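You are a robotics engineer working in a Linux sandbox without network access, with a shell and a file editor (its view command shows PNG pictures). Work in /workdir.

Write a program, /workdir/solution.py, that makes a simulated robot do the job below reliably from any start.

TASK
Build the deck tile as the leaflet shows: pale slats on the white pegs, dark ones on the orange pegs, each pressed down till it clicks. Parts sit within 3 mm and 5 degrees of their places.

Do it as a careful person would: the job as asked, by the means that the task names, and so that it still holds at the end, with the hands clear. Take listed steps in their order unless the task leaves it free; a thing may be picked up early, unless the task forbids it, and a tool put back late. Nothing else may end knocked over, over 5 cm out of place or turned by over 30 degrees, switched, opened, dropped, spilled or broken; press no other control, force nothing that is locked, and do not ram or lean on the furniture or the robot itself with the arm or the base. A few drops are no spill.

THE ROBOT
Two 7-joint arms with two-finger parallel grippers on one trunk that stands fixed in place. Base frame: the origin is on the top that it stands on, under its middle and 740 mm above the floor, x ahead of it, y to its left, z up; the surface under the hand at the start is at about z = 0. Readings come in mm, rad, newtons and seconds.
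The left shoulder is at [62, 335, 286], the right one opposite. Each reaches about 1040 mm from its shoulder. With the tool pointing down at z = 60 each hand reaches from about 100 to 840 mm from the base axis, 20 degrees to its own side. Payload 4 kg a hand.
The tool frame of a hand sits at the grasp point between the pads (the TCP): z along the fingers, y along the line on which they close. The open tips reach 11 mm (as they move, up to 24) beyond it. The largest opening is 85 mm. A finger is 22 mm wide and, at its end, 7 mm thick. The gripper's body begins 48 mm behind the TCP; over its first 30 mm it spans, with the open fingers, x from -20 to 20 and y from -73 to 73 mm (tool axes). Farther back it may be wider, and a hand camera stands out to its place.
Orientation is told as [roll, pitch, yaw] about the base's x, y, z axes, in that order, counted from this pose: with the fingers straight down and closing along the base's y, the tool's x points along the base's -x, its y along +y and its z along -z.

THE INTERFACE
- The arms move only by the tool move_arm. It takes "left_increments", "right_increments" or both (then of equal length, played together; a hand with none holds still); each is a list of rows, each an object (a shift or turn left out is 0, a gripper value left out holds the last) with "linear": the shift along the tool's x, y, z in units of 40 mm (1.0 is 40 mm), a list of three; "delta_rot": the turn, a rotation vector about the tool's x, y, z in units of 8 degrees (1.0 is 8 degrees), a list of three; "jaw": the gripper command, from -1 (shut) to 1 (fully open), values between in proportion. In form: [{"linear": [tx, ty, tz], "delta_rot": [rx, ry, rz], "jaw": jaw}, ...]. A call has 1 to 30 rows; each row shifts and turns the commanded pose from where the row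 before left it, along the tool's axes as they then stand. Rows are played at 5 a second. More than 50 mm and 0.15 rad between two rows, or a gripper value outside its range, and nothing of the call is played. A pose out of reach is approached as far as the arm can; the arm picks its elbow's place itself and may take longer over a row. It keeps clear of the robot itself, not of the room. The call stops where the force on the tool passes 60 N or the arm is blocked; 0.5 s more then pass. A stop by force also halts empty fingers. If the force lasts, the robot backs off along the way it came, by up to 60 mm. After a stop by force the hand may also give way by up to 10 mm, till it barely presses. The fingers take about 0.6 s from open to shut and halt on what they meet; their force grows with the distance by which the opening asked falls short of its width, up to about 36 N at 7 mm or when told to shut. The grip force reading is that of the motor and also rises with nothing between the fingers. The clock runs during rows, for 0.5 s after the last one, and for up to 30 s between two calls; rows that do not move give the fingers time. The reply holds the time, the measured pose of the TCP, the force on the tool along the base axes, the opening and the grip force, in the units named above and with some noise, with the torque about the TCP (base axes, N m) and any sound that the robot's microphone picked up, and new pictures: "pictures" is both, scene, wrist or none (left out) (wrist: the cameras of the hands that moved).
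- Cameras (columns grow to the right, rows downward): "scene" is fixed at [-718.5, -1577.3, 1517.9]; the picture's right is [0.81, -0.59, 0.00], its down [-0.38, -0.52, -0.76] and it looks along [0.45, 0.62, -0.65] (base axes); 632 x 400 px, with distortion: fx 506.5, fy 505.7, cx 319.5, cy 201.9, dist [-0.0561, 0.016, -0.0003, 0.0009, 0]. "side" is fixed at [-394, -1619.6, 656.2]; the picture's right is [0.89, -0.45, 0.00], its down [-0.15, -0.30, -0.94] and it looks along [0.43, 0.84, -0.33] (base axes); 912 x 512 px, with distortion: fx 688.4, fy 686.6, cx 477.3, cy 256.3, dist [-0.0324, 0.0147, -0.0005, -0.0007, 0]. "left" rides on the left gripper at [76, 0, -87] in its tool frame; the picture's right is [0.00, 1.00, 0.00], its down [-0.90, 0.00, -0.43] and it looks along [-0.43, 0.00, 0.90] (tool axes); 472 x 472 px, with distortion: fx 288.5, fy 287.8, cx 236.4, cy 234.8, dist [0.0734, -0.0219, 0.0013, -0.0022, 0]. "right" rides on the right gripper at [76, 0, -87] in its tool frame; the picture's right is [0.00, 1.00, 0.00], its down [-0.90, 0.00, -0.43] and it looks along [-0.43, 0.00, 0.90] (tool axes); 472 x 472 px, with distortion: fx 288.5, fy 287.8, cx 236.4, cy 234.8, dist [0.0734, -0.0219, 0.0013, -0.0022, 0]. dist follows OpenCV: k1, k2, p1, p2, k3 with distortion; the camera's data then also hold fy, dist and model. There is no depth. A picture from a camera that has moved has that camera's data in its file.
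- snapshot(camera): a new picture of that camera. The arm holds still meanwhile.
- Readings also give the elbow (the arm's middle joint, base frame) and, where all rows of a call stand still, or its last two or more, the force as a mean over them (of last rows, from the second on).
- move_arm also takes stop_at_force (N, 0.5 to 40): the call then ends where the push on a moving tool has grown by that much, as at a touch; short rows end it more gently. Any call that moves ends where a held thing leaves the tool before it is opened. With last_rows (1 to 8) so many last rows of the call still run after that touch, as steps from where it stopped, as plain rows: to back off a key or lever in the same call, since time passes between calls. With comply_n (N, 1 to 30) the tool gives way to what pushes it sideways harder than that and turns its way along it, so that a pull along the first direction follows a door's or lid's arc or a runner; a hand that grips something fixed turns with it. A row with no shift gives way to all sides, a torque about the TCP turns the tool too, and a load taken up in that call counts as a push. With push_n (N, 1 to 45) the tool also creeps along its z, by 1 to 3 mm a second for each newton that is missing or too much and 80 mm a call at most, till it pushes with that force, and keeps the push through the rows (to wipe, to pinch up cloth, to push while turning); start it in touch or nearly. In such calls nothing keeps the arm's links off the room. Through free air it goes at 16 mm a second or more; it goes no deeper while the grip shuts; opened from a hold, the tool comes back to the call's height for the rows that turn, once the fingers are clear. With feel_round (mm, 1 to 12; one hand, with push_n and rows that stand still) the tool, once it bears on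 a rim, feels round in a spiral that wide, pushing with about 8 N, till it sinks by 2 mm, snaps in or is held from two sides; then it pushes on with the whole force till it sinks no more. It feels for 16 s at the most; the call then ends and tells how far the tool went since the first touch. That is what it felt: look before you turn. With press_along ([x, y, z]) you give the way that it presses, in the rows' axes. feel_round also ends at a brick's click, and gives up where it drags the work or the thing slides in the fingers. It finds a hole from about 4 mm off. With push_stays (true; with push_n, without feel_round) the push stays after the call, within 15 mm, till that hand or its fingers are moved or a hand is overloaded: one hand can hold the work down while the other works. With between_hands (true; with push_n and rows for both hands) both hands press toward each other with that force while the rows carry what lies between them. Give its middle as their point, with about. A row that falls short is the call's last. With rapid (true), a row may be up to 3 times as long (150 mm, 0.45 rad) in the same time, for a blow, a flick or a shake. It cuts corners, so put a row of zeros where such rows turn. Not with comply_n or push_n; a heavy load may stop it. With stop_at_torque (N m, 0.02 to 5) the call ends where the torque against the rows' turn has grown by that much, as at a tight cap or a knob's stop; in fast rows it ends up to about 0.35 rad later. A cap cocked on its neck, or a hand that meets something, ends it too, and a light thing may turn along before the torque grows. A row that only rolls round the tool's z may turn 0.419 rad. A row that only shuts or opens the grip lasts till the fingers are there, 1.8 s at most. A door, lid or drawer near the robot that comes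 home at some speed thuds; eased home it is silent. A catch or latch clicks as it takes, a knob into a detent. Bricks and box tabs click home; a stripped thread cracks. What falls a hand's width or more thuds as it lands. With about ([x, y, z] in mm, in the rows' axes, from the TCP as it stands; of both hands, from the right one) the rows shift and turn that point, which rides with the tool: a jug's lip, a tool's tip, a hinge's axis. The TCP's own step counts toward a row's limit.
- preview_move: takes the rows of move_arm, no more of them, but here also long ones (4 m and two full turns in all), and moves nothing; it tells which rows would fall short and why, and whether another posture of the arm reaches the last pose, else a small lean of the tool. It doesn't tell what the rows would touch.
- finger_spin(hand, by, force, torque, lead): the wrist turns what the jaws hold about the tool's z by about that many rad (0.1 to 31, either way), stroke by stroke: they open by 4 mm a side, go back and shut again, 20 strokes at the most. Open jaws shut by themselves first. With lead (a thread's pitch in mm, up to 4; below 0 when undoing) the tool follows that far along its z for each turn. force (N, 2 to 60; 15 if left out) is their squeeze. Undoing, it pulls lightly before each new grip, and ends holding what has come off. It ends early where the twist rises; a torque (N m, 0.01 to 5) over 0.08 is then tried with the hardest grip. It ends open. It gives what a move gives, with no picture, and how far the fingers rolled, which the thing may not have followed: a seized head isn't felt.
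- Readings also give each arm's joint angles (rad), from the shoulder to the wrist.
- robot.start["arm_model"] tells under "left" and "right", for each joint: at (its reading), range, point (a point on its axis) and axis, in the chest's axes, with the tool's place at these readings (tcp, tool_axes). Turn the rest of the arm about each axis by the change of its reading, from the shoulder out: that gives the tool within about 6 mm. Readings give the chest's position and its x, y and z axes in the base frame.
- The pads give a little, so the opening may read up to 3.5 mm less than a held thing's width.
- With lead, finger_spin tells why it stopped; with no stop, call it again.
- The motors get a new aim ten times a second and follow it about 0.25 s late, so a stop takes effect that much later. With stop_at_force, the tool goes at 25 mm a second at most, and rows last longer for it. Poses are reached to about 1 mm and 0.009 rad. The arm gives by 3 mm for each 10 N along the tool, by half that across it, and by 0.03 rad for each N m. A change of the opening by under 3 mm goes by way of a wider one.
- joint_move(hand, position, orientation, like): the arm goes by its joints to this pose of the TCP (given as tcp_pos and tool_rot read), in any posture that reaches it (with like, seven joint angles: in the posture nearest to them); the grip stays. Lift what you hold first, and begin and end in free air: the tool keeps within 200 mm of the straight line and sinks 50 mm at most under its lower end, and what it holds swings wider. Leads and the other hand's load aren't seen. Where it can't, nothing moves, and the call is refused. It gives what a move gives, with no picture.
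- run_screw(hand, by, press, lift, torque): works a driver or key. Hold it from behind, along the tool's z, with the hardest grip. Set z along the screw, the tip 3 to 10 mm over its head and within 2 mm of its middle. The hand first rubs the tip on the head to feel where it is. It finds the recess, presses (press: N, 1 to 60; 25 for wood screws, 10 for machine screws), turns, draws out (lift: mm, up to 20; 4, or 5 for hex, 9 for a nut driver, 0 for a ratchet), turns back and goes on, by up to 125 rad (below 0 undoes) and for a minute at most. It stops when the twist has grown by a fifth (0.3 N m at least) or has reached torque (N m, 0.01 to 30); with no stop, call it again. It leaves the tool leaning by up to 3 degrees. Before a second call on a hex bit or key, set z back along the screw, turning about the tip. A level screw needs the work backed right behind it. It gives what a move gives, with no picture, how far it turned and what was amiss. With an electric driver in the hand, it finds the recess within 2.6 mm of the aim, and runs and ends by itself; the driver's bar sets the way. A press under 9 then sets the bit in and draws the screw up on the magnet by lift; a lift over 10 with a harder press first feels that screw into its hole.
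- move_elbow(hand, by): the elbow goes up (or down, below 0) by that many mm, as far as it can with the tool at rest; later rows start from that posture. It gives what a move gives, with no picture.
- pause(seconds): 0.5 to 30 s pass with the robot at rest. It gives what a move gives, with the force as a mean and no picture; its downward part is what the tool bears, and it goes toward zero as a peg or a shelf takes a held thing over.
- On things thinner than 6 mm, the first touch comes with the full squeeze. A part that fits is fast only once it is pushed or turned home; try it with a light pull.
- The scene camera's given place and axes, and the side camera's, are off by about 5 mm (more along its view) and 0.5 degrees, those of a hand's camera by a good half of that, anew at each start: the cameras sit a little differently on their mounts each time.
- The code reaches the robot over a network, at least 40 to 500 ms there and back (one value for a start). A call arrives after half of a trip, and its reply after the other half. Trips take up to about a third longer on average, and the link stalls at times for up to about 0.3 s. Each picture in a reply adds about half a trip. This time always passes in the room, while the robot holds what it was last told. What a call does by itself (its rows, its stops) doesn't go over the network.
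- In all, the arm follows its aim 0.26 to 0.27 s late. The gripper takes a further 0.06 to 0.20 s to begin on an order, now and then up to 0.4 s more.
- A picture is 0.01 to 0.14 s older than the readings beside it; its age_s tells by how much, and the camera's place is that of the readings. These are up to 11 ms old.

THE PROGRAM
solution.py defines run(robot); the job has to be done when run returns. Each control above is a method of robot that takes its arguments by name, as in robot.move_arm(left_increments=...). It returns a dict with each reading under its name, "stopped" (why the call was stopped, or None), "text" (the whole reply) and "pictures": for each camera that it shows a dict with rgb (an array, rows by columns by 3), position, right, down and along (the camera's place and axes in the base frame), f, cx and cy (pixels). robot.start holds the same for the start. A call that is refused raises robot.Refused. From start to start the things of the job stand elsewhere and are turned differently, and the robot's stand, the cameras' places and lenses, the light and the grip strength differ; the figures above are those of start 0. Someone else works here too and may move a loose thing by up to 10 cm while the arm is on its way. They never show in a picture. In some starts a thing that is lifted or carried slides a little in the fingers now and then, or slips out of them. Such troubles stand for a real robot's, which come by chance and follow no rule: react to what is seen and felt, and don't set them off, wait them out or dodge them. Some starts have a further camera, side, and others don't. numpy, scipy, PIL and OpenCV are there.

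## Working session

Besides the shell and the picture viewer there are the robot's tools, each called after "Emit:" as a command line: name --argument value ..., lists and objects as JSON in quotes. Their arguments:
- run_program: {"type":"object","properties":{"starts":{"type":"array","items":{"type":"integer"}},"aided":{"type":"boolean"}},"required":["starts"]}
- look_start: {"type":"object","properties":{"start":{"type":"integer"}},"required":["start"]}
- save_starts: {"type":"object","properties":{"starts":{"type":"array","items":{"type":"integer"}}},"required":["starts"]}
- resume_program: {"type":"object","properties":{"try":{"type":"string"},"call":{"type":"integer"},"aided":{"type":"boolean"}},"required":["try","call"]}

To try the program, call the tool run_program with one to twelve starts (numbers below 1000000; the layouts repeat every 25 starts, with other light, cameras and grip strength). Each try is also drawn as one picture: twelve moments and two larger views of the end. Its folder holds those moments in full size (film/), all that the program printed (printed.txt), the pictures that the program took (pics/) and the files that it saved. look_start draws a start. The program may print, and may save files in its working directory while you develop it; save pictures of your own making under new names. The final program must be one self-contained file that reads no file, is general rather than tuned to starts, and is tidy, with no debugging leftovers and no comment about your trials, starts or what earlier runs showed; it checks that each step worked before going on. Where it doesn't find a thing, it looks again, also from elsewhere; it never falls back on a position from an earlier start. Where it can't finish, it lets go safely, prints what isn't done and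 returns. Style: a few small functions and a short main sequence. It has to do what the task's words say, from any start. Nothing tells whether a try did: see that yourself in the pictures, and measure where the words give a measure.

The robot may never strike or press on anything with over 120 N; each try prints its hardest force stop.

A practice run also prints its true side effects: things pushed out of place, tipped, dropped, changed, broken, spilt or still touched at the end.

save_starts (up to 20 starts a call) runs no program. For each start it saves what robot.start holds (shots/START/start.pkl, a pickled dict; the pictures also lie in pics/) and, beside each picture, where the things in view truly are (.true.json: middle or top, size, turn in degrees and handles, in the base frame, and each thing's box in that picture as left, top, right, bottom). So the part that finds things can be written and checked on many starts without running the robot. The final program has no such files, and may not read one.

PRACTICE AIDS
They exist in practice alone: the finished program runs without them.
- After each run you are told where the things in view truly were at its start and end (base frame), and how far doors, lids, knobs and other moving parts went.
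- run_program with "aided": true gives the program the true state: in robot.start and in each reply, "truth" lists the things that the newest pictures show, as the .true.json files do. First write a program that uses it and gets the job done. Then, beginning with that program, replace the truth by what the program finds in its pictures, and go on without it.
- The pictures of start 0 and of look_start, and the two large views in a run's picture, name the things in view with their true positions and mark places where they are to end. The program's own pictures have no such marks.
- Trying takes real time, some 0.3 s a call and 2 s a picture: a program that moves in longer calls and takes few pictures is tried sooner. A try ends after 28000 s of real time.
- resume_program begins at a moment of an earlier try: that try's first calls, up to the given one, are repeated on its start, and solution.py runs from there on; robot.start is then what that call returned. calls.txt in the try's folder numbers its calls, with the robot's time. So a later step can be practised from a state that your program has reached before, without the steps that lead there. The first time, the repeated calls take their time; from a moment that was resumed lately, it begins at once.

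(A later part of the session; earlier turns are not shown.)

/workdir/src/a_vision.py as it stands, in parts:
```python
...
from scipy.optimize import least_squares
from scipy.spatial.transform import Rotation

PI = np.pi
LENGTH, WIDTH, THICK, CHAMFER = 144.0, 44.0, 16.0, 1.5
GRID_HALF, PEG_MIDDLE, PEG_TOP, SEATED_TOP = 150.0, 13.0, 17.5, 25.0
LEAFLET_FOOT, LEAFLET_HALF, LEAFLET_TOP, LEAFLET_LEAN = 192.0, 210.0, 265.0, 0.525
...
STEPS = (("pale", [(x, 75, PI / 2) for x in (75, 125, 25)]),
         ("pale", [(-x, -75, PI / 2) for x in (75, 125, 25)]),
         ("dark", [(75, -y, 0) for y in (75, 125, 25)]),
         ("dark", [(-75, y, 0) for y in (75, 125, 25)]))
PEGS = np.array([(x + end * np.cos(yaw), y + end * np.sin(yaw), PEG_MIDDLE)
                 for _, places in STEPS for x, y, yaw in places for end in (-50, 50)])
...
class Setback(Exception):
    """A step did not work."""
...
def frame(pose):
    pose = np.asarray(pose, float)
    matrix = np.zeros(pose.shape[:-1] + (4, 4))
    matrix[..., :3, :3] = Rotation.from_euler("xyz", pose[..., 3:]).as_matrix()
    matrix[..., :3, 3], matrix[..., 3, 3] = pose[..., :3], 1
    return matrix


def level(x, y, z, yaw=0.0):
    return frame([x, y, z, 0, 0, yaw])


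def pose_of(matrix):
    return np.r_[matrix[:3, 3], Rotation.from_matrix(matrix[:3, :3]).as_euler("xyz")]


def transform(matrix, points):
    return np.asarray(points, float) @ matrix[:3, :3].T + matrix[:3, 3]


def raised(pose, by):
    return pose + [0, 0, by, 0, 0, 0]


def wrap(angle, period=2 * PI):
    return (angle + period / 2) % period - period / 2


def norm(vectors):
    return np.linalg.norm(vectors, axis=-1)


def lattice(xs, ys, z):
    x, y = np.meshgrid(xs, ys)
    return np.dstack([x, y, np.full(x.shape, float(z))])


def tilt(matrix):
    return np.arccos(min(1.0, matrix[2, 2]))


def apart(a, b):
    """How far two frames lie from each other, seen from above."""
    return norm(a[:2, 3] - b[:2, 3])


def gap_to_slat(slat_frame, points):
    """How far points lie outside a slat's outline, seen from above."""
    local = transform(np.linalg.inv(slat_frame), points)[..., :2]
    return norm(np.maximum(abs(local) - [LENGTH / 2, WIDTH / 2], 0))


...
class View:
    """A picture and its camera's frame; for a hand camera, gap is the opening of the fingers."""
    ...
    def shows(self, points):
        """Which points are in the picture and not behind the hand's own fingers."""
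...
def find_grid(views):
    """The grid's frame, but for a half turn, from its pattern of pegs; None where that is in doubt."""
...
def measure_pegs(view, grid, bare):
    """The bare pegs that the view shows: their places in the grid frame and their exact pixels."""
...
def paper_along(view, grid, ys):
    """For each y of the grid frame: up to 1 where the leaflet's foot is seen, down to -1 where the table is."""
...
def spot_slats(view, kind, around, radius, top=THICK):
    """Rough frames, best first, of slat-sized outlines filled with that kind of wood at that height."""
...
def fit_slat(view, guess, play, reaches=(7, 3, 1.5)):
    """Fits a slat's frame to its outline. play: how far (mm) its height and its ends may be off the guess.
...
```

```bash
cd /workdir; head -27 $(ls -d runs/* | tail -1)/printed.txt | cut -c1-200
```

```text
===== (397, 152) (425, -10) 31 (0, 1.2)
touch left t 18.5 cmd [425.   -8.4  39. ] err [ 0.2 -1.   2.1] [ 0.002 -0.    -0.002] F [-0.9, -0.2, 4.8] [0.06, -0.02, 0.0] gap 44.0 35.3  snap []
   TRUE [425.0, -9.0, 17.0] -90.0 0 [9.0, 25.0] [[350.0, -84.0, 9.0]]
open left t 20.4 cmd [425.   -8.4  39. ] err [ 0.2 -1.   2.1] [ 0.002 -0.    -0.002] F [0.3, 0.1, -0.5] [0.0, 0.01, 0.04] gap 52.9 0.0  None []
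   TRUE [425.0, -9.0, 17.0] -90.0 0 [9.0, 25.0] [[350.0, -84.0, 9.0]]
press4 left t 26.8 cmd [425. -10.  35.] err [-0.7  0.5 14. ] [ 0.002 -0.    -0.002] F [0.1, 0.6, 0.7] [0.05, 0.04, -0.01] gap 0.0 28.7 stopped in row 14 None []
press10 left t 28.6 cmd [425. -10.  35.] err [ 0.1  0.1 14. ] [ 0.002 -0.    -0.002] F [-0.2, -0.7, 0.5] [0.01, 0.02, -0.01] gap 0.0 26.2 stopped in row 6  None []
press20 left t 31.5 cmd [425. -10.  35.] err [ 0.  0. 14.] [ 0.002 -0.    -0.002] F [-0.2, 1.5, 0.3] [0.04, -0.01, 0.02] gap 0.0 25.9 stopped in row 12 None []
   TRUE [425.0, -9.0, 17.0] -90.0 0 [9.0, 25.0] [[351.0, -84.0, 9.0]]
===== (421, 240) (475, -10) 31 (0, 0)
touch left t 47.7 cmd [475.  -10.3  39. ] err [0.6 0.2 6.8] [-0.    -0.002 -0.003] F [0.0, 0.7, 0.9] [-0.01, 0.02, -0.01] gap 44.0 36.5 stopped in row 12 None []
   TRUE [476.0, -10.0, 23.0] -90.0 0 [15.0, 31.0] [[351.0, -85.0, 9.0]]
open left t 49.1 cmd [475.  -10.3  45.8] err [-0.8 -0.2  0.1] [-0.    -0.002 -0.003] F [0.0, -0.5, 0.6] [0.06, -0.05, 0.07] gap 53.3 0.1  None []
   TRUE [475.0, -9.0, 18.0] -90.0 0 [10.0, 26.0] [[350.0, -85.0, 9.0]]
press4 left t 55.4 cmd [475. -10.  35.] err [-0.3  0.7 14.8] [-0.    -0.002 -0.003] F [-0.8, 0.0, 0.0] [-0.01, -0.01, 0.02] gap 0.1 26.1 stopped in row 14 snap []
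press10 left t 57.4 cmd [475. -10.  35.] err [-0.3  0.6 14.2] [-0.    -0.002 -0.003] F [-0.9, -0.4, 1.4] [-0.01, 0.02, 0.01] gap 0.1 26.0 stopped in row 7  None []
press20 left t 60.8 cmd [475. -10.  35.] err [ 0.4 -0.1 13.9] [-0.    -0.002 -0.003] F [-1.3, 0.7, 1.1] [0.0, 0.02, -0.04] gap 0.1 26.0 stopped in row 14 None []
   TRUE [476.0, -10.0, 17.0] -90.0 0 [9.0, 25.0] [[351.0, -85.0, 9.0]]
===== (445, 368) (375, -10) 31 (0, 1.5)
touch left t 77.7 cmd [375.   -9.9  39. ] err [0.  0.1 6.4] [-0.002 -0.005 -0.002] F [-0.2, -0.9, 0.7] [0.02, -0.06, 0.0] gap 43.7 35.5 stopped in row 12 None []
   TRUE [375.0, -10.0, 23.0] -90.0 0 [14.0, 31.0] [[351.0, -85.0, 9.0]]
open left t 79.1 cmd [375.   -9.9  45.4] err [-0.5  0.5 -0.1] [-0.002 -0.005 -0.002] F [1.3, 0.1, -0.7] [-0.03, -0.01, 0.01] gap 53.3 0.1  None []
   TRUE [376.0, -10.0, 18.0] -90.0 0 [10.0, 26.0] [[351.0, -85.0, 9.0]]
press4 left t 85.5 cmd [375. -10.  35.] err [-0.6  0.3 14. ] [ 0.002 -0.    -0.002] F [-0.4, 0.7, 1.5] [0.0, 0.04, 0.01] gap 0.0 25.9 stopped in row 13 snap []
press10 left t 87.6 cmd [375. -10.  35.] err [-0.6  0.2 14. ] [ 0.     0.    -0.002] F [-0.6, 0.1, 0.5] [-0.04, 0.0, 0.0] gap 0.0 25.8 stopped in row 8  None []
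press20 left t 90.2 cmd [375. -10.  35.] err [-0.6  0.1 14. ] [ 0.     0.    -0.002] F [0.6, 0.0, 2.0] [0.01, -0.01, 0.0] gap 0.0 25.6 stopped in row 10 None []
   TRUE [376.0, -10.0, 17.0] -90.0 0 [9.0, 25.0] [[351.0, -85.0, 9.0]]
```

```bash
cd /workdir; ls . src runs; wc -l src/*; sed -n '/^def spot_slats/,$p' src/a_vision.py | head -40
```

```text
.:
a.png
b.png
ed.py
lib0.py
m.py
mont.py
ov.png
ov.py
pics
runs
shots
solution.py
src
start0
t1.py
t2.py
t3.py
t4.py
t5.py
vis0.py

runs:
003_start0
004_start0
006_start0

src:
a_vision.py
288 src/a_vision.py
def spot_slats(view, kind, around, radius, top=THICK):
    """Rough frames, best first, of slat-sized outlines filled with that kind of wood at that height."""
    span = np.arange(-radius - LENGTH / 2, radius + LENGTH / 2, 2)
    points = lattice(around[0] + span, around[1] + span, top)
    colours = view.colours(points)
    wood = is_wood(colours, kind) & view.shows(points)
    layers, found = np.dstack([shading(colours), wood]), []
    blobs = cv2.findContours(cv2.dilate(wood.astype(np.uint8), None), cv2.RETR_EXTERNAL, cv2.CHAIN_APPROX_SIMPLE)[0]
    for blob in (blob for blob in blobs if cv2.contourArea(blob) * 4 > 0.8 * LENGTH * WIDTH):
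        middle, extent = cv2.minEnclosingCircle(blob)
        half = int(extent) + 8
        for yaw in np.arange(0, PI, PI / 60):
            warp = (level(*middle, 0, yaw) @ level(-half, -half, 0))[:2, [0, 1, 3]]
            score = outline_scores(cv2.warpAffine(layers, warp, (2 * half, 2 * half),
                                                  flags=cv2.INTER_LINEAR | cv2.WARP_INVERSE_MAP))
            for row, column in np.argwhere((score > 0.25) & (score == cv2.dilate(score, np.ones((9, 9))))):
                found.append((score[row, column], level(*points[0, 0, :2] + 2 * warp @ [column, row, 1], top, yaw)))
    kept = []
    for _, slat in sorted(found, key=lambda pair: -pair[0]):
        if all(gap_to_slat(other, slat[:3, 3]) > 8 for other in kept):
            kept.append(slat)
    return kept


def trace_edge(view, slat, axis, side, reach):
    """Looks for one edge of a slat's outline within reach of where its frame puts it.

    Gives points of that edge in the slat frame, the pixels where they are seen, the edge's
    normals in the picture and its contrast; None where too little of it is in view."""
    half, outward = (LENGTH / 2, WIDTH / 2), side * np.eye(3)[axis]
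    spread = np.linspace(-1, 1, (12, 36)[axis])[:, None]
    eye = transform(np.linalg.inv(slat), view.frame[:3, 3])
    slant = (half[axis] - eye @ outward) / eye[2]
    inset, depth = (0, THICK) if slant < 0 else (0, CHAMFER) if slant < 1 else (CHAMFER, 0)
    edge = outward * (half[axis] - inset) + spread * np.eye(3)[1 - axis] * (half[1 - axis] - 5) - [0, 0, depth]
    shown = view.shows(transform(slat, edge))
    if shown.mean() < 0.35:
        return None
    edge, spread = edge[shown], spread[shown] - spread[shown].mean()
    offsets = np.linspace(-reach - 2, reach + 2, 61)
```

```bash
cd /workdir; cat > src/b_motion.py <<'E'
# ---------------------------------------------------------------- moving

def chain(start, end, radius, count):
    """Balls (x, y, z, radius) in a row from start to end."""
    centres = np.linspace(*np.broadcast_arrays(start, end), count, axis=-2)
    return np.concatenate([centres, np.full(centres.shape[:-1] + (1,), radius)], -1)


TO_TOOL = np.array([-1, 1, -1])
CAMERA = np.array([-76.0, 0, 87])
FULL_GAP, MARGIN = 85.0, 20.0
HAND = np.vstack([chain((0, -25, -5), (0, 25, -5), 18, 2), chain((0, -45, 55), (0, 45, 55), 28, 2),
                  chain((0, 0, 100), (0, 0, 300), 48, 5), chain((-58, -22, 150), (-58, 22, 150), 26, 2),
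                  [(-80, 0, 92, 28)]])
MAST = np.vstack([chain((0, 0, 10), (0, 0, 50), 52, 2), chain((-100, 0, 100), (70, 0, 100), 42, 5),
                  chain((-20, 0, 100), (-200, 0, 1000), 36, 18)])
OUTLINE = lattice(np.linspace(-LENGTH / 2, LENGTH / 2, 7), [-WIDTH / 2, WIDTH / 2], 0).reshape(-1, 3)


def between(poses, step, turn):
    """Poses in straight lines through the given ones, no more than step mm and turn rad apart."""
    path = [poses[0]]
    for start, end in zip(poses, poses[1:]):
        count = int(np.ceil(max(1, norm((end - start)[:3]) / step, abs(end - start)[3:].sum() / turn)))
        path += list(np.linspace(start, end, count + 1)[1:])
    return np.array(path)


class Arm:
    """One arm with its hand and camera. The yaw of its poses is wound as its last joint is."""

    def __init__(self, robot, side, site):
        self.robot, self.side, self.site, self.reply = robot, side, site, robot.start
        self.outward = 1 if side == "left" else -1
        model = robot.start["arm_model"][side]
        joints = np.array(model["point"])
        self.shoulder = np.r_[joints[0, :2], joints[1, 2]] + robot.start["chest position"]
        self.upper, self.fore = norm(joints[3] - joints[1]), norm(joints[5] - joints[3])
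        self.hand = norm(joints[5] - model["tcp"])
        self.pillar = chain(self.shoulder * [1, 1, 0], self.shoulder, 54, 7)
        self.aim = self.wound(np.r_[self.read("tcp_pos"), self.read("tool_rot")])
        twist = PI - self.outward * self.read("joint angles")[6]
        self.aim[5] += 2 * PI * round((twist - self.posture(self.aim[None])[2][0]) / (2 * PI))
        self.rest, self.other, self.clicked = self.aim.copy(), None, False
        self.mount = level(*-transform(np.linalg.inv(View(robot.start["pictures"][side]).frame), self.aim[:3]))

    def read(self, name):
        return self.reply[f"{self.side}_{name}"]

    def pose(self):
        """The measured pose."""
        return np.r_[self.read("tcp_pos"), self.aim[3:] + wrap(self.read("tool_rot") - self.aim[3:])]

    def view(self):
        """The hand camera's picture in the last reply, placed by the camera's calibrated mount."""
        view = View(self.reply["pictures"][self.side], self.read("finger_gap"))
        view.frame[:3, 3] = self.read("tcp_pos")
        view.frame = view.frame @ self.mount
        return view

    def holds_slat(self):
        return abs(self.read("finger_gap") - WIDTH) < 4 and self.read("grasp_force") > 5

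    def wound(self, pose):
        """The same pose with the yaw at which the last joint reaches it."""
        x, y, _ = transform(frame(pose), [0, 0, self.hand]) - self.shoulder
        middle = np.arctan2(y, x) + PI
        return np.r_[pose[:5], middle + wrap(pose[5] - middle)]

    def posture(self, poses):
        """With the elbow up: the balls of hand and arm, the mm of reach to spare and the last joint's twist."""
        hands = frame(poses)
        sideways, back = hands[:, :3, 1], hands[:, :3, 2]
        wrist = poses[:, :3] + self.hand * back
        x, y, z = (wrist - self.shoulder).T
        span, bearing = norm(wrist - self.shoulder), np.arctan2(y, x)
        rise = np.arcsin(z / span) + np.arccos(np.clip(
            (self.upper ** 2 + span ** 2 - self.fore ** 2) / (2 * self.upper * span), -1, 1))
        elbow = self.shoulder + self.upper * np.column_stack(
            [np.cos(rise) * np.cos(bearing), np.cos(rise) * np.sin(bearing), np.sin(rise)])
        across = np.column_stack([-np.sin(bearing), np.cos(bearing), 0 * z])
        hinge = np.cross(back, wrist - elbow)
        hinge *= np.sign((hinge * across).sum(1))[:, None]
        twist = np.arctan2((np.cross(hinge, sideways) * back).sum(1), (hinge * sideways).sum(1))
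        twist = poses[:, 5] - bearing + wrap(twist - poses[:, 5] + bearing)
        bend = np.arccos(np.clip(((elbow - wrist) * back).sum(1) / norm(elbow - wrist), -1, 1))
        spare = np.min([span - 245, self.upper + self.fore - 4 - span, 200 * (2 - bend),
                        100 * (PI - 0.4 - abs(twist - PI)), 100 * (2.7 - abs(bearing))], 0)
        balls = np.tile(HAND, (len(poses), 1, 1))
        balls[..., :3] = np.einsum("nij,kj->nki", hands[:, :3, :3], HAND[:, :3]) + poses[:, None, :3]
        return np.hstack([balls, chain(wrist, elbow, 52, 6), chain(elbow, self.shoulder, 52, 7)]), spare, twist

    def room(self, poses, held=None):
        """For each pose, the mm left to the nearest obstacle or limit of the arm."""
        poses = np.atleast_2d(poses)
        balls, spare, _ = self.posture(poses)
        spare = np.minimum(spare, (balls[:, 2:, 2] - balls[:, 2:, 3]).min(1))
        count = len(HAND)
        if held is not None:
            rim = np.einsum("nij,kj->nki", frame(poses), np.c_[transform(held, OUTLINE), np.ones(len(OUTLINE))])
            balls, count = np.hstack([rim, balls]), count + len(OUTLINE)
        fixed = np.vstack([MAST, self.other.pillar, self.other.posture(self.other.rest[None])[0][0]])
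        for mine, others in ((balls, fixed), (balls[:, :count], self.pillar)):
            gaps = cdist(mine[..., :3].reshape(-1, 3), others[:, :3]) - others[:, 3]
            spare = np.minimum(spare, (gaps.min(1).reshape(len(poses), -1) - mine[..., 3]).min(1))
        return np.minimum(spare, (self.site.gap_to_leaflet(balls[..., :3]) - balls[..., 3]).min(1))

    def routes(self, start, goal, held=None):
        """Clear ways from start to goal, the plainest first, each as its poses after the start."""
        need = min(MARGIN, *self.room([start, goal], held)) - 2
        for way in itertools.chain([[]], self.detours(start, goal)):
            if self.room(between([start, *way, goal], 25, 0.2), held).min() >= need:
                yield [*way, goal]

    def detours(self, start, goal):
        """Poses to go by where the straight way is not clear."""
        top = max(start[2], goal[2])
        yield [raised(start, top - start[2]), raised(goal, top - goal[2])]
        vias = np.array([[*self.shoulder[:2] + radius * np.array([np.cos(bearing), np.sin(bearing)]), z,
                          *(start + share * (goal - start))[3:]]
                         for radius in (290, 350, 450, 560) for bearing in np.arange(-2.2, 2.3, 0.2)
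                         for z in (top, top + 150) for share in (0.5, 0, 1)])
        vias = vias[self.room(vias) > MARGIN]
        vias = vias[np.argsort(norm((vias - start)[:, :3]) + norm((vias - goal)[:, :3]) + 3 * vias[:, 2], kind="stable")]
        yield from ([via] for via in vias)
        for z in (top + 150, top + 300):
            yield from ([raised(pose, z - pose[2]) for pose in (start, via, goal)] for via in vias[:60])

    def rows(self, poses, step, turn):
        path = frame(between([self.aim, *poses], step, turn))
        steps = np.linalg.inv(path[:-1]) @ path[1:]
        turns = Rotation.from_matrix(steps[:, :3, :3]).as_rotvec()
        return [{"linear": (TO_TOOL * shift / 40).tolist(), "delta_rot": (TO_TOOL * np.degrees(turn) / 8).tolist()}
                for shift, turn in zip(steps[:, :3, 3], turns)]

    def can_follow(self, poses):
        """Asks the robot whether the arm gets through these poses."""
        rows = next(rows for size in itertools.count(1) if len(rows := self.rows(poses, 40 * size, 0.14 * size)) <= 30)
        return "would fall short" not in self.robot.preview_move(**{f"{self.side}_increments": rows})["text"]

    def play(self, *poses, step=40, gap=None, settle=False, look=False, **options):
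        """Moves straight through the poses, step mm a row, the fingers going to gap. Tells whether it was stopped."""
        rows = self.rows(poses, step, 0.14) if poses else [{"linear": [0, 0, 0]}]
        if gap is not None:
            rows[0]["jaw"] = 2 * gap / FULL_GAP - 1
        rows += [{"linear": [0, 0, 0]}] * 2 * (settle or look)
        for first in range(0, len(rows), 30):
            if look and first + 30 >= len(rows):
                options["pictures"] = "wrist"
            self.reply = self.robot.move_arm(**{f"{self.side}_increments": rows[first:first + 30]}, **options)
            self.clicked |= any(sound in str(self.reply.get("heard")) for sound in ("snap", "click"))
            stopped, short = bool(self.reply["stopped"]), "out of reach" in self.reply["text"]
            if stopped or short:
                break
        self.aim = np.array(poses[-1] if poses else self.aim)
        error = self.pose() - self.aim
        astray = abs(error) > ([2, 2, 0, 0.02, 0.02, 0.02] if stopped or short else [5, 5, 5, 0.03, 0.03, 0.03])
        self.aim += error * np.where(astray, 1, 0.25 * (settle or look))
        if short or stopped and "stop_at_force" not in options:
            raise Setback(f"the {self.side} arm did not get through: {self.reply['stopped'] or 'out of reach'}")
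        return stopped

    def lift(self, height, **options):
        """Goes straight up to that height, if it is lower."""
        if self.aim[2] < height - 3:
            self.play(raised(self.aim, height - self.aim[2]), step=20, **options)

    def go(self, goal, held=None, then=(), **options):
        """Takes a clear way to the goal, one after which the arm can go on through the poses in then."""
        for way in itertools.islice(self.routes(self.aim, goal, held), 0, 24, 4):
            if self.can_follow([*way, *then]):
                self.play(*way, **options)
                return
            note("preview refused", self.side, self.aim, way, then)  #D
        raise Setback(f"the {self.side} arm has no clear way to {goal[:3].round()}")

    def raise_elbow(self):
        sag = self.posture(self.aim[None])[0][0, len(HAND) + 5, 2] - self.read("elbow")[2]
        if sag > 25:
            note("elbow sags", self.side, sag)  #D
            self.reply = self.robot.move_elbow(hand=self.side, by=float(sag))

    def choose_rest(self):
        """Picks a high pose, as far out of the other arm's way as the room allows."""
        poses = [np.r_[self.shoulder[:2] + 320 * np.array([np.cos(bearing), np.sin(bearing)]), 450, 0, 0, bearing + PI]
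                 for bearing in self.outward * np.arange(1.0, -0.5, -0.2)]
        self.rest = poses[np.argmax(np.minimum(self.room(poses), MARGIN))]

    def park(self):
        if norm((self.aim - self.rest)[:3]) > 20:
            self.lift(120)
            self.go(self.rest)
            self.raise_elbow()

    def viewpoint(self, target, distance, yaw, pitch=0.0):
        """The pose from which the camera has the target at that distance, well clear of the fingers."""
        pose = np.array([0, 0, 0, 0, pitch, yaw], float)
        pose[:3] = target - transform(frame(pose), CAMERA + distance * np.array([0.14, 0, -0.99]))
        return self.wound(pose)
E
cat > src/c_site.py <<'E'
# ---------------------------------------------------------------- the workplace

@dataclass(eq=False)
class Slat:
    kind: str
    frame: np.ndarray


class Site:
    """What is known of the workplace: the grid, the leaflet, and the loose and the seated slats."""
    YS = np.arange(-500, 501, 5.0)
    BACK = 400.0

    def __init__(self):
        self.grid, self.paper, self.leaflet = None, np.zeros(len(self.YS)), None
        self.loose, self.seated, self.failed = [], [], []
        self.table = [(-GRID_HALF, -GRID_HALF), (GRID_HALF, GRID_HALF)]

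    def local(self, points):
        return transform(np.linalg.inv(self.grid), points)

    def seat(self, place):
        """The frame of a slat that is home in that place."""
        return self.grid @ level(place[0], place[1], SEATED_TOP, place[2])

    def bare_pegs(self):
        pegs = transform(self.grid, PEGS)
        return np.all([np.ones(len(pegs))] + [gap_to_slat(slat, pegs) > 8 for slat in self.slat_frames()], 0)

    def slat_frames(self, but=None):
        return [slat.frame for slat in self.loose if slat is not but] + [self.seat(place) for place in self.seated]

    def gap_to_grid(self, points):
        return abs(self.local(points)[..., :2]).max(-1) - GRID_HALF

    def gap_to_leaflet(self, points):
        """How far points are from the leaflet and from the wall that may stand behind it."""
        if self.grid is None:
            return points[..., 2] - LEAFLET_TOP
        x, y, z = np.moveaxis(self.local(points), -1, 0)
        front = (LEAFLET_FOOT - 5 + LEAFLET_LEAN * z - x) / np.hypot(1, LEAFLET_LEAN)
        gaps = np.array([np.maximum(front, z - LEAFLET_TOP), np.maximum(self.leaflet[0] - y, y - self.leaflet[1])])
        return np.minimum(np.hypot(*np.maximum(gaps, 0)) + np.minimum(gaps.max(0), 0), self.BACK - x)

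    def locate(self, views):
        """Finds the grid and the leaflet beside it. Tells whether the views leave no doubt."""
        grid = find_grid(views)
        if grid is None:
            return False
        sides = [grid, grid @ level(0, 0, 0, PI)]
        paper = [self.leaflet_fits(sum(paper_along(view, side, self.YS) for view in views)).max() for side in sides]
        if max(paper) < max(10, 2 * min(paper)):
            return False
        self.grid = sides[np.argmax(paper)]
        for view in views:
            self.notice(view)
        return True

    @staticmethod
    def leaflet_fits(paper):
        return np.convolve(paper, np.ones(int(2 * LEAFLET_HALF / 5) + 1), "same")

    def notice(self, view, tops=(THICK,)):
        """Brings the leaflet's span and the list of loose slats up to date with a hand camera's view."""
        seen = paper_along(view, self.grid, self.YS)
        self.paper += seen - 0.7 * abs(seen) * self.paper
        fits = self.leaflet_fits(self.paper)
        middles = self.YS[fits > fits.max() - 1]
        self.leaflet = (middles.min() - LEAFLET_HALF, middles.max() + LEAFLET_HALF)
        found = []
        for top, kind in itertools.product(tops, ("pale", "dark")):
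            ray = view.frame[:3, :3] @ [0, -0.2, 1]
            distance = (view.frame[2, 3] - top) / max(-ray[2], 0.5)
            for guess in spot_slats(view, kind, view.frame[:3, 3] + distance * ray, 0.8 * distance, top):
                fitted, misfit = fit_slat(view, guess, 2 if len(tops) == 1 else 15)
                if misfit < 1.3 and self.can_be_loose(fitted):
                    found.append((misfit, Slat(kind, fitted)))
        unseen = [slat for slat in self.loose if not view.shows(transform(slat.frame, 1.2 * OUTLINE)).all()]
        self.loose = []
        for slat in [slat for _, slat in sorted(found, key=lambda pair: pair[0])] + unseen:
            if not any(same_slat(slat.frame, other.frame) for other in self.loose):
                self.loose.append(slat)
        self.table += [self.local(slat.frame[:3, 3])[:2] for _, slat in found]
        note("notice", np.round(self.leaflet), [(s.kind[0], round(m, 1), pose_of(s.frame)) for m, s in found], view=view, slats=[s.frame for m, s in found])  #D

    def can_be_loose(self, slat):
        """Rules out the leaflet's drawings, other benches' work and the seated slats themselves."""
        points = transform(slat, 0.7 * OUTLINE)
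        low = points[points[:, 2] < SEATED_TOP + THICK / 2]
        return (self.gap_to_leaflet(slat[:3, 3]) > 0 and self.gap_to_grid(slat[:3, 3]) < 600
                and not any((gap_to_slat(self.seat(place), low) == 0).any() for place in self.seated))

    def adjust(self, arm, views, calibrate=False):
        """Refits the grid to the pegs in the arm's views and, with calibrate, its camera's mount too."""
        sightings = [(view, view.frame, *measure_pegs(view, self.grid, self.bare_pegs())) for view in views]
        slack = np.array([5, 5, 0.02, 3, 3, 3, 0.006, 0.006, 0.006] if calibrate else [0.7, 0.7, 0.005] + [1e-6] * 6)

        def misfit(scaled):
            change, errors = scaled * slack, [scaled]
            for view, camera, pegs, pixels in sightings:
                view.frame = camera @ frame(change[3:])
                places = transform(self.grid @ level(*change[:2], 0, change[2]), pegs)
                errors.append((view.pixels(places) - pixels).ravel() / 0.5)
            return np.concatenate(errors)

        best = least_squares(misfit, np.zeros(9), loss="soft_l1").x
        errors, change = misfit(best)[9:], best * slack
        self.grid, arm.mount = self.grid @ level(*change[:2], 0, change[2]), arm.mount @ frame(change[3:])
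        note("adjust", arm.side, [len(s[2]) for s in sightings], "rms", round(0.5 * np.sqrt(np.mean(errors ** 2)), 2) if len(errors) else None, "grid", pose_of(self.grid), change[3:] if calibrate else "")  #D
        return (abs(errors) < 2).sum() // 2


def same_slat(a, b):
    """Whether two frames overlap too much to be of two slats."""
    return gap_to_slat(a, b[:3, 3]) < 5 and abs(a[2, 3] - b[2, 3]) < 10 and abs(a[:3, 0] @ b[:3, 0]) > 0.95


def find_workplace(site, arms):
    """Finds the grid and the leaflet, from other places high between the hands if need be."""
    views = [arm.view() for arm in arms]
    middle = np.mean([arm.aim[1] for arm in arms])
    for x, aside in ((400, 150), (300, 130), (520, 130), (400, 280)):
        for arm in arms:
            if site.locate(views):
                return
            try:
                arm.lift(LEAFLET_TOP + 90)
                y = middle + arm.outward * aside
                yaw = np.arctan2(y - arm.shoulder[1], x - arm.shoulder[0]) + arm.outward * 0.8
                arm.go(arm.wound(np.array([x, y, LEAFLET_TOP + 90, 0, 0, yaw])), look=True)
                views.append(arm.view())
            except Setback as setback:
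                print(f"Looking for the grid: {setback}.")
    if not site.locate(views):
        raise Setback("the grid and its leaflet were not found")


def calibrate(site, arm):
    """Looks at the pegs from several sides, to learn where the camera sits on the hand."""
    arm.other.park()
    views = []
    x, y, _ = site.grid[:3, 3] - arm.shoulder
    turns = sorted((0.9, 2.4, 3.9, 5.4), key=lambda turn: abs(np.arctan2(y, x) + turn - arm.aim[5]))
    for index, turn in enumerate(turns):
        yaw, aside = np.arctan2(y, x) + turn, (60, -60)[index % 2]
        poses = np.array([arm.viewpoint(transform(site.grid, [ahead, across, PEG_TOP]), (330, 230)[index // 2], yaw)
                          for across in (aside, 0, -aside) for ahead in (0, -70, 70)])
        try:
            arm.go(poses[np.argmax(np.minimum(arm.room(poses), MARGIN))], look=True)
            views.append(arm.view())
        except Setback as setback:
            print(f"Leaving out one view of the grid: {setback}.")
    site.adjust(arm, views, calibrate=True)
    if site.adjust(arm, views, calibrate=True) < 12:
        raise Setback(f"the {arm.side} camera does not see the pegs")
    for view in views:
        site.notice(view)


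def look_at(arms, target, distance, turned=0.0):
    """A view of the target, by the arm that has the shortest way; turned asks for another side."""
    options = []
    for arm, pitch, yaw in itertools.product(arms, (0, -0.3, 0.3, -0.6), np.arange(0, 2 * PI, PI / 6)):
        pose = arm.viewpoint(target, distance, arm.aim[5] + yaw, pitch)
        if pose[2] > 95 and arm.room(pose)[0] > MARGIN:
            cost = norm((pose - arm.aim)[:3]) + 1500 * abs(pitch) + 150 * abs(abs(pose[5] - arm.aim[5]) - turned)
            options.append((cost, arm, pose))
    for _, arm, pose in sorted(options, key=lambda option: option[0])[:12:3]:
        arm.other.park()
        try:
            arm.lift(TRAVEL)
            arm.go(pose, gap=FULL_GAP, look=True)
            return arm, arm.view()
        except Setback as setback:
            print(f"Trying another viewpoint: {setback}.")
    raise Setback(f"no camera gets a view of {np.round(target[:2])}")


def search(site, arms, kind, everywhere):
    """Looks over the table, first where the scene camera hints at such slats, till one is in sight."""
    scene = View(arms[0].robot.snapshot(camera="scene")["pictures"]["scene"])
    hints = [hint[:3, 3] for hint in spot_slats(scene, kind, site.grid[:2, 3], 650) if site.can_be_loose(hint)]
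    side = 1 if kind == "pale" else -1
    sweep = [(x, y * side, THICK) for y in (300, 520, 0, -300, -520) for x in (0, -260, 260)]
    for target in sorted(hints, key=site.gap_to_grid)[:3] + list(transform(site.grid, sweep)):
        if site.gap_to_leaflet(target) > 0:
            try:
                site.notice(look_at(arms, target, 380, everywhere)[1], ANY_TOP if everywhere else (THICK,))
            except Setback as setback:
                print(f"Searching: {setback}.")
        if any(slat.kind == kind for slat in site.loose):
            return
    raise Setback(f"no loose {kind} slat is to be seen")
E
cat > src/d_task.py <<'E'
# ---------------------------------------------------------------- handling slats

TIP_SHUT, TIP_ON_SLAT = 24.0, 22.0  # how far the fingertips reach beyond the TCP
GRIP_DEPTH = 7.0  # the fingers do not fit between seated slats, so they hold only a slat's upper half
GRIP_GAP, RELEASE_GAP = 60.0, 53.0
TRAVEL = 80.0
ANY_TOP = (THICK, 28.0, SEATED_TOP + THICK)
FINGERS = lattice([-11, 0, 11], [-GRIP_GAP / 2 - 8, -WIDTH / 2 - 3, WIDTH / 2 + 3, GRIP_GAP / 2 + 8], -TIP_ON_SLAT)
HOLDS = [level(along, 0, GRIP_DEPTH - TIP_ON_SLAT, flip) for along in (0, -12, 12, -25, 25) for flip in (0, PI)]
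ATTEMPTS = 10


def hand_pose(arm, slat, held):
    """The hand's pose when the slat is in that frame and lies in the hand frame as held."""
    return arm.wound(pose_of(slat @ np.linalg.inv(held)))


def at_travel_height(pose):
    return raised(pose, max(TRAVEL - pose[2], 30))


def grip_room(site, arm, slat, poses):
    """For each pose, the room for the arm and for the open fingers between the other slats."""
    room = arm.room(poses)
    tips = np.array([transform(frame(pose), FINGERS.reshape(-1, 3)) for pose in poses])
    for other in site.slat_frames(but=slat):
        gaps = np.where(tips[..., 2] < other[2, 3] - 3, 5 * gap_to_slat(other, tips), np.inf)
        room = np.minimum(room, gaps.min(1))
    return room


def candidates(site, kind):
    """The loose slats to choose from: those that lie on the grid or on another slat come first."""
    slats = [slat for slat in site.loose if slat.kind == kind]
    return [slat for slat in slats if slat.frame[2, 3] > THICK + 6] or slats


def choose_grip(site, arms, slats, seat):
    """The arm, slat, hold and end-for-end turn of the seat that make the easiest transfer, or None."""
    options = []
    for arm, slat in itertools.product(arms, slats):
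        grips = [hand_pose(arm, slat.frame, held) for held in HOLDS]
        for held, grip, room in zip(HOLDS, grips, grip_room(site, arm, slat, grips)):
            for goal in (seat, seat @ level(0, 0, 0, PI)) if room > 6 else ():
                lay = hand_pose(arm, goal, held)
                least = min(room, MARGIN, *arm.room([raised(grip, 60), lay, at_travel_height(lay)]))
                cost = (norm((grip - arm.aim)[:3]) + norm((lay - grip)[:3]) + 40 * abs(grip[5] - arm.aim[5])
                        + 60 * abs(lay[5] - grip[5]) + 20 * abs(held[0, 3]) - 30 * least
                        + 400 * sum(norm((grip - pose) * [1, 1, 1, 0, 0, 30]) < 10 for pose in site.failed))
                if least > 6:
                    options.append((cost, arm, slat, held, goal))
    for _, arm, slat, held, goal in sorted(options, key=lambda option: option[0])[:20]:
        ends = [at_travel_height(hand_pose(arm, end, held)) for end in (slat.frame, goal)]
        if way := next(arm.routes(*ends, held), None):
            return arm, slat, held, goal, [ends[0], *way]
    return None


def slide_is_free(site, arms, slat, shift):
    """Whether the slat can slide that far without meeting anything or leaving the known part of the table."""
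    end = site.local(slat.frame[:3, 3] + shift)[:2]
    if (end < np.min(site.table, 0) - 10).any() or (end > np.max(site.table, 0) + 10).any():
        return False
    swept = transform(slat.frame, OUTLINE) + np.linspace(0, 1, 13)[:, None, None] * shift
    posts = np.vstack([MAST[:1]] + [arm.pillar[:1] for arm in arms])
    gaps = [site.gap_to_grid(swept) - 20, site.gap_to_leaflet(swept)]
    gaps += [norm(swept - post[:3]) - post[3] for post in posts]
    gaps += [gap_to_slat(other, swept) for other in site.slat_frames(but=slat)]
    gaps = np.min(gaps, 2)
    return (gaps >= np.minimum(gaps[:, :1] - 1, 12)).all() and gaps[:, -1].min() > 12


def fingertip_pose(arm, point, lean):
    """The pose that sets the shut fingertips on the point, pointing away from the shoulder by lean."""
    x, y, _ = point - arm.shoulder
    pose = np.array([0, 0, 0, 0, lean, np.arctan2(y, x) + PI])
    pose[:3] = point - transform(frame(pose), [11 * np.sign(lean), 0, -TIP_SHUT])
    return pose


def choose_slide(site, arms, slats, seat):
    """The arm, slat, fingertip pose and shift that best bring a slat to where it can be gripped."""
    layers = [arm for arm in arms if arm.room([hand_pose(arm, seat, held) for held in HOLDS]).max() > 6]
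    shifts = [length * np.array([np.cos(way), np.sin(way), 0])
              for length in (30, 60, 90, 130, 180, 240, 300) for way in np.arange(0, 2 * PI, PI / 12)]
    options = []
    for slat, shift in itertools.product(slats, shifts):
        if layers and slide_is_free(site, arms, slat, shift):
            grips = {arm: [hand_pose(arm, level(*shift) @ slat.frame, held) for held in HOLDS[:2]] for arm in layers}
            gain = max(grip_room(site, arm, slat, poses).max() for arm, poses in grips.items())
            options.append((0.05 * norm(shift) - min(gain, 35), slat, shift))
    for _, slat, shift in sorted(options, key=lambda option: option[0])[:80]:
        for along, lean, arm in itertools.product((0, -50, 50), (0, -0.3, 0.3, -0.55, 0.55, 0.8, 1.0), arms):
            pose = fingertip_pose(arm, transform(slat.frame, [along, 0, 0]), lean)
            path = [raised(pose, 70), pose, pose + np.r_[shift, 0, 0, 0], raised(pose, 70) + np.r_[shift, 0, 0, 0]]
            tried = any(norm((pose - other) * [1, 1, 1, 99, 99, 30]) < 10 for other in site.failed)
            if not tried and arm.room(pose)[0] > 8 and arm.room(between(path, 25, 1)).min() > 8:
                return arm, slat, path
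    raise Setback("no loose slat can be gripped or slid within reach")


def slide_within_reach(site, arms, kind, seat):
    """Draws a slat that cannot be gripped where it lies over the table, with the fingertips on its top."""
    _, slat, _ = choose_slide(site, arms, candidates(site, kind), seat)
    site.loose.remove(slat)
    site.notice(look_at(arms, slat.frame[:3, 3], 330)[1])
    if choose_grip(site, arms, candidates(site, kind), seat):
        return
    arm, slat, (above, start, end, clear) = choose_slide(site, arms, candidates(site, kind), seat)
    note("slide", arm.side, pose_of(slat.frame), start, end)  #D
    site.failed.append(start)
    arm.other.park()
    arm.go(above, then=[start, end], gap=0)
    arm.play(raised(start, 15), step=20)
    if not arm.play(raised(start, -7), step=2, stop_at_force=3):
        raise Setback("the slat is no longer under the fingertips")
    bearing = raised(arm.aim, -3)
    arm.play(bearing, bearing + end - start, step=10)
    arm.lift(clear[2])
    site.loose.remove(slat)
    site.notice(look_at(arms, slat.frame[:3, 3] + (end - start)[:3], 330)[1])


def pick_up(site, arm, slat, held, onward):
    """Grips the slat and lifts it. Gives how it lies in the hand, or None if it is no longer where it was."""
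    grip = hand_pose(arm, slat.frame, held)
    site.failed.append(grip)
    arm.other.park()
    arm.lift(TRAVEL)
    arm.raise_elbow()
    arm.go(raised(grip, 65), then=[grip, *onward], gap=GRIP_GAP, look=True)
    site.loose.remove(slat)
    on_table = slat.frame[2, 3] < THICK + 4 and tilt(slat.frame) < 0.07
    site.notice(arm.view(), (THICK,) if on_table else ANY_TOP)
    same = [other for other in site.loose if other.kind == slat.kind and same_slat(other.frame, slat.frame)]
    if not same or apart(same[0].frame, slat.frame) > 15:
        return None
    slat, lying = same[0], same[0].frame
    if on_table:
        lying = level(*lying[:2, 3], THICK, pose_of(lying)[5])
    if lying[:3, 0] @ (frame(grip) @ held)[:3, 0] < 0:
        lying = lying @ level(0, 0, 0, PI)
    grip = hand_pose(arm, lying, held)
    arm.play(raised(grip, 35), raised(grip, GRIP_DEPTH + 7), step=20)
    arm.play(grip, step=4, stop_at_force=5, look=True)
    lying, misfit = fit_slat(arm.view(), lying, 1)
    found = np.linalg.inv(frame(arm.pose())) @ lying
    note("at grip", arm.side, arm.pose(), pose_of(found), round(misfit, 2), view=arm.view(), slats=[lying])  #D
    if misfit > 2.5 or apart(found, held) > 6 or found[2, 3] < 3 - TIP_ON_SLAT:
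        raise Setback("the slat is not between the fingers")
    arm.play(gap=0, settle=True)
    if not arm.holds_slat():
        raise Setback("the fingers did not get hold of the slat")
    if not on_table and arm.play(raised(arm.aim, 12), step=3, stop_at_force=10):
        raise Setback("the slat does not come up")
    site.loose.remove(slat)
    site.failed.pop()
    return level(found[0, 3] - held[0, 3], 0, found[2, 3] - held[2, 3]) @ held


def see_in_hand(arm, held):
    """How the slat lies in the hand by now."""
    if not arm.holds_slat():
        raise Setback("the slat slipped out of the fingers")
    hand = frame(arm.pose())
    slat, misfit = fit_slat(arm.view(), hand @ held, 4, (9, 4, 1.5))
    note("in hand", pose_of(np.linalg.inv(hand) @ slat), round(misfit, 2), "at", pose_of(slat), view=arm.view(), slats=[slat])  #D
    if misfit > 2:
        raise Setback("the slat cannot be made out in the hand")
    return np.linalg.inv(hand) @ slat


def lay_on_pegs(arm, held, seat):
    """Carries the slat over its pegs, lines it up, lowers it till it or a finger touches, and lets go."""
    arm.lift(at_travel_height(arm.aim)[2])
    if not arm.holds_slat():
        raise Setback("the slat slipped out of the fingers")
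    arm.go(at_travel_height(hand_pose(arm, seat, held)), held, look=True)
    hover = level(0, 0, PEG_TOP + THICK + 5 - SEATED_TOP) @ seat
    for _ in range(4):
        before, held = held, see_in_hand(arm, held)
        if arm.aim[2] < TRAVEL - 10 and apart(before, held) < 1.5:
            break
        arm.play(hand_pose(arm, hover, held), step=5, stop_at_force=5, look=True)
    arm.clicked = False
    arm.play(hand_pose(arm, hover, held), raised(hand_pose(arm, seat, held), -1), step=1.5, stop_at_force=5)
    note("laid", arm.pose(), "slat", pose_of(frame(arm.pose()) @ held), "seat", pose_of(seat), arm.clicked)  #D
    arm.play(gap=RELEASE_GAP, settle=True)
    arm.lift(TRAVEL - 8)


def press_home(arm, seat):
    """Presses on the slat with the shut fingertips till it has clicked and lies at its seated height."""
    for along, force in ((0, 12), (-40, 20), (40, 20), (0, 35)):
        pose = np.r_[transform(seat, [along, 0, TIP_SHUT]), 0, 0, arm.aim[5]]
        arm.play(raised(pose, 22), gap=0, settle=True)
        arm.play(raised(pose, 10), step=4, stop_at_force=4)
        arm.play(raised(pose, -4 - 0.6 * force), step=2, stop_at_force=force)
        proud = arm.pose()[2] - pose[2]
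        note("pressed", along, round(proud, 1), arm.clicked)  #D
        arm.lift(pose[2] + 22)
        if arm.clicked and abs(proud) < 1.2:
            return
        if proud < -4:
            break
    raise Setback("the slat did not click home")


def check_seat(site, arms, place):
    """Looks whether the slat lies in its place, and follows the grid, which has a little play in its jig."""
    arm, view = look_at(arms, site.seat(place)[:3, 3], 210)
    site.adjust(arm, [view])
    slat, misfit = fit_slat(view, site.seat(place), 1, (3, 1.5))
    error = pose_of(np.linalg.inv(site.seat(place)) @ slat)
    note("seat", place, error, round(misfit, 2), view=view, slats=[slat])  #D
    return misfit < 2 and norm(error[:2]) < 3 and abs(error[5]) < np.radians(5)


def let_go(arm, origin):
    """Frees the hand; a slat that it still holds goes back to where it was picked up."""
    if arm.holds_slat() and origin is not None:
        try:
            arm.lift(TRAVEL)
            arm.go(at_travel_height(origin), HOLDS[0])
        except Setback as setback:
            print(f"Putting the slat down here: {setback}.")
        if arm.holds_slat():
            arm.play(raised(arm.aim, TIP_SHUT - arm.aim[2]), step=3, stop_at_force=4)
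    if arm.holds_slat():
        arm.play(gap=RELEASE_GAP, settle=True)
    arm.lift(TRAVEL + 10)


def transfer(site, arms, choice, place):
    """Takes the chosen slat to its place. After a setback it frees the hand and looks where the slat got to."""
    arm, slat, held, seat, onward = choice
    origin = None
    try:
        held = pick_up(site, arm, slat, held, onward)
        if held is None:
            raise Setback("the slat is no longer where it was")
        origin = arm.aim.copy()
        lay_on_pegs(arm, held, seat)
        press_home(arm, site.seat(place))
    except Setback as setback:
        note("SETBACK", setback, arm.pose(), arm.read("finger_gap"), arm.reply.get("heard"))  #D
        let_go(arm, origin)
        site.notice(look_at(arms, np.r_[arm.aim[:2], THICK], 330)[1], ANY_TOP)
        raise


def fill(site, arms, kind, place):
    """Gets a slat of that kind home in that place."""
    for attempt in range(ATTEMPTS):
        try:
            if not candidates(site, kind):
                search(site, arms, kind, everywhere=attempt > 0)
            choice = choose_grip(site, arms, candidates(site, kind), site.seat(place))
            if choice is None:
                slide_within_reach(site, arms, kind, site.seat(place))
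                continue
            transfer(site, arms, choice, place)
            site.seated.append(place)
            site.failed.clear()
            return
        except Setback as setback:
            print(f"Slat {len(site.seated) + 1}: {setback}.")
    raise Setback(f"slat {len(site.seated) + 1} could not be fitted")


def run(robot):
    site = Site()
    arms = left, right = Arm(robot, "left", site), Arm(robot, "right", site)
    left.other, right.other = right, left
    try:
        find_workplace(site, arms)
        for arm in arms:
            arm.choose_rest()
            arm.park()
        for arm in (right, left):
            calibrate(site, arm)
        for kind, places in STEPS:
            for place in places:
                fill(site, arms, kind, place)
                if not check_seat(site, arms, place):
                    print(f"Slat {len(site.seated)} clicked, but the picture leaves its place in doubt.")
        print("Done: all 12 slats are clicked home.")
    except (Setback, robot.Refused) as setback:
        print(f"Not done: {setback}; {12 - len(site.seated)} of the 12 slats are not fitted.")
    for arm in arms:
        let_go(arm, None)
E
sed -i 's/^from scipy.spatial.transform import Rotation/from scipy.spatial.distance import cdist\n&/' src/a_vision.py
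cat > src/z_debug.py <<'E'
import pickle, time, traceback
_LOG, _NOTES, _R = [], [], {}
def _f(x):
    if isinstance(x, np.ndarray) and x.shape == (6,):
        return "[%.1f %.1f %.1f|%.1f %.1f %.1f]" % (*x[:3], *np.degrees(x[3:]))
    if isinstance(x, (list, tuple)): return "(" + " ".join(_f(i) for i in x) + ")"
    if isinstance(x, float): return "%.2f" % x
    return str(x)
def note(*a, view=None, slats=()):
    extra = ""
    if _R.get("truth") and a[0] != "notice":
        for s in slats:
            t = min([t for t in _R["truth"] if "slat" in t["name"]], key=lambda t: norm(s[:3, 3] - t["centre"]), default=None)
            if t: extra += " TRUE %s %s %s" % (t["centre"], t["yaw"], t["tilt"])
    print("#%d %.0fs" % (_R.get("n", 0), _R.get("clock", 0)), *[_f(x) for x in a], extra)
    if view is not None: _NOTES.append(dict(n=_R.get("n", 0), tag=a[0], rgb=view.rgb.astype(np.uint8), frame=view.frame.copy(), gap=view.gap, focal=view.focal, centre=view.centre, dist=view.dist, slats=list(slats), truth=_R.get("truth")))
class _Robot:
    def __init__(s, r): s.r = r; s.start = r.start; s.Refused = r.Refused
    def __getattr__(s, k):
        def call(**a):
            r = getattr(s.r, k)(**a); _R["n"] = _R.get("n", 0) + 1
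            if "clock" in r: _R["clock"] = r["clock"]
            if r.get("truth"): _R["truth"] = r["truth"]
            if k == "preview_move" and "would fall short" in r["text"]: note("PREVIEW", r["text"][:260])
            if r.get("heard") and r["heard"] != "snap": note("HEARD", r["heard"])
            if r.get("stopped") and "as was asked" not in r["stopped"]: note("STOPPED", r["stopped"][:200])
            _LOG.append((_R["n"], k, a, {x: y for x, y in r.items() if x != "pictures"}))
            return r
        return call
_run = run
def run(robot):
    t = time.process_time()
    try: _run(_Robot(robot))
    except Exception: print("CRASH", traceback.format_exc())
    pickle.dump((_LOG, _NOTES), open("log.pkl", "wb"))
    print("cpu", round(time.process_time() - t))
    print("\n" * 3000)
E
cat > build.py <<'E'
import sys
s='\n\n\n'.join(open(f'src/{n}.py').read().strip('\n') for n in('a_vision','b_motion','c_site','d_task'))+'\n'
if 'final' in sys.argv: s=''.join(l for l in s.splitlines(True) if not l.rstrip().endswith('#D'))
else: s+='\n\n'+open('src/z_debug.py').read()
open('solution.py','w').write(s)
if 'final' not in sys.argv: open('dev.py','w').write(s)
compile(s,'s','exec');print(len(s.splitlines()),'lines')
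E
python3 build.py; python3 - <<'E'
import pickle,dev,numpy as np,time
from dev import *
class R: pass
for s in (0,8):
    r=R();r.start=pickle.load(open(f'shots/{s}/start.pkl','rb'))
    site=Site();arms=l,rr=Arm(r,'left',site),Arm(r,'right',site);l.other,rr.other=rr,l
    print(site.locate([a.view() for a in arms]))
    for a in arms:
        print(a.upper,a.fore,a.hand,a.aim,a.room(a.aim));a.choose_rest();t=time.time();print(a.rest,a.room(a.rest),next(a.routes(a.aim,a.rest),None),time.time()-t)
E
```

```text
1017 lines
#0 0s notice [-200.  225.] ((p 0.20 [422.3 238.1 18.1|0.0 -0.8 2.4]) (p 1.00 [396.9 150.8 17.0|0.1 -0.9 5.0])) 
#0 0s notice [-205.  220.] ((d 0.50 [370.1 -532.0 13.0|0.2 -3.3 99.2]) (d 0.20 [635.8 -402.4 15.2|0.0 -1.6 153.6]) (d 0.30 [460.9 -341.2 14.7|0.1 -1.1 170.8])) 
True
420.77111355224946 314.44338123102546 309.50008077543373 [4.576e+02 4.660e+01 2.734e+02 0.000e+00 0.000e+00 2.000e-03] [22.07970715]
[232.79673788 599.07071514 450.           0.           0.
   4.14159265] [51.93684443] [array([232.79673788, 599.07071514, 450.        ,   0.        ,
         0.        ,   4.14159265])] 0.0024080276489257812
420.8567689844135 314.47254252160076 309.50042003202515 [ 4.725e+02 -3.876e+02  3.283e+02  0.000e+00 -2.000e-03  2.000e-03] [-25.9511213]
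[ 232.79673788 -599.47071514  450.            0.            0.
    2.14159265] [51.99576521] [array([ 232.79673788, -599.47071514,  450.        ,    0.        ,
          0.        ,    2.14159265])] 0.002191305160522461
#0 0s notice [-215.  210.] ((d 0.50 [729.2 125.5 14.3|0.3 -0.6 87.1])) 
#0 0s notice [-215.  210.] ((p 0.20 [298.3 -203.0 16.5|-0.1 0.1 118.1]) (d 0.30 [721.7 -74.9 17.5|0.1 -0.1 101.7]) (d 0.10 [607.0 -247.1 16.0|0.0 -0.1 88.1])) 
True
420.76734664182294 314.3401660621817 309.5004038769578 [ 4.135e+02  2.014e+02  2.956e+02  0.000e+00 -2.000e-03 -2.000e-03] [-5.26580005]
[379.9        329.9        450.           0.           0.
   3.14159265] [47.91151367] [array([379.9       , 329.9       , 450.        ,   0.        ,
         0.        ,   3.14159265])] 0.0017168521881103516
420.7707927126121 314.43643236749773 309.50006462034867 [ 433.1        -154.6         295.9           0.            0.
    6.28118531] [4.15715591]
[ 232.79673788 -599.37071514  450.            0.            0.
    2.14159265] [52.00057526] [array([ 232.79673788, -599.37071514,  450.        ,    0.        ,
          0.        ,    2.14159265])] 0.00189208984375
```

Emit:
run_program --starts '[0]' --aided true

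```text
start 0: the program ran to its end; ended at 361 s after 210 calls; force stops 0; side effects: none; picture: runs/007_start0/film.png
truly, at the start (base frame, mm): pale tile slat middle [209.0, 140.0, 8.0], turned 155.0 degrees; pale tile slat middle [201.0, 244.0, 8.0], turned 13.0 degrees; pale tile slat middle [250.0, 384.0, 8.0], turned 162.0 degrees; pale tile slat middle [397.0, 152.0, 8.0], turned 5.0 degrees; pale tile slat middle [421.0, 240.0, 8.0], turned 3.0 degrees; pale tile slat middle [445.0, 368.0, 8.0], turned -31.0 degrees; dark tile slat middle [226.0, -324.0, 8.0], turned -78.0 degrees; dark tile slat middle [265.0, -400.0, 8.0], turned -89.0 degrees; dark tile slat middle [148.0, -529.0, 8.0], turned 15.0 degrees; dark tile slat middle [459.0, -339.0, 8.0], turned 81.0 degrees; dark tile slat middle [368.0, -528.0, 8.0], turned 10.0 degrees; dark tile slat middle [635.0, -400.0, 8.0], turned 63.0 degrees; leaflet middle [634.0, -73.0, 133.0], turned -90.0 degrees; tile grid middle [350.0, -85.0, 9.0], turned -90.0 degrees
truly, at the end (base frame, mm): pale tile slat middle [209.0, 140.0, 8.0], turned 155.0 degrees; pale tile slat middle [201.0, 244.0, 8.0], turned 13.0 degrees; pale tile slat middle [250.0, 384.0, 8.0], turned 162.0 degrees; pale tile slat middle [424.0, -11.0, 17.0], turned 90.0 degrees; pale tile slat middle [420.0, 239.0, 8.0], turned 5.0 degrees; pale tile slat middle [445.0, 368.0, 8.0], turned -31.0 degrees; dark tile slat middle [226.0, -324.0, 8.0], turned -78.0 degrees; dark tile slat middle [265.0, -400.0, 8.0], turned -89.0 degrees; dark tile slat middle [148.0, -529.0, 8.0], turned 15.0 degrees; dark tile slat middle [459.0, -339.0, 8.0], turned 81.0 degrees; dark tile slat middle [368.0, -528.0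, 8.0], turned 10.0 degrees; dark tile slat middle [635.0, -400.0, 8.0], turned 63.0 degrees; tile grid middle [349.0, -86.0, 9.0], turned -90.0 degrees; leaflet middle [634.0, -73.0, 133.0], turned -90.0 degrees
```

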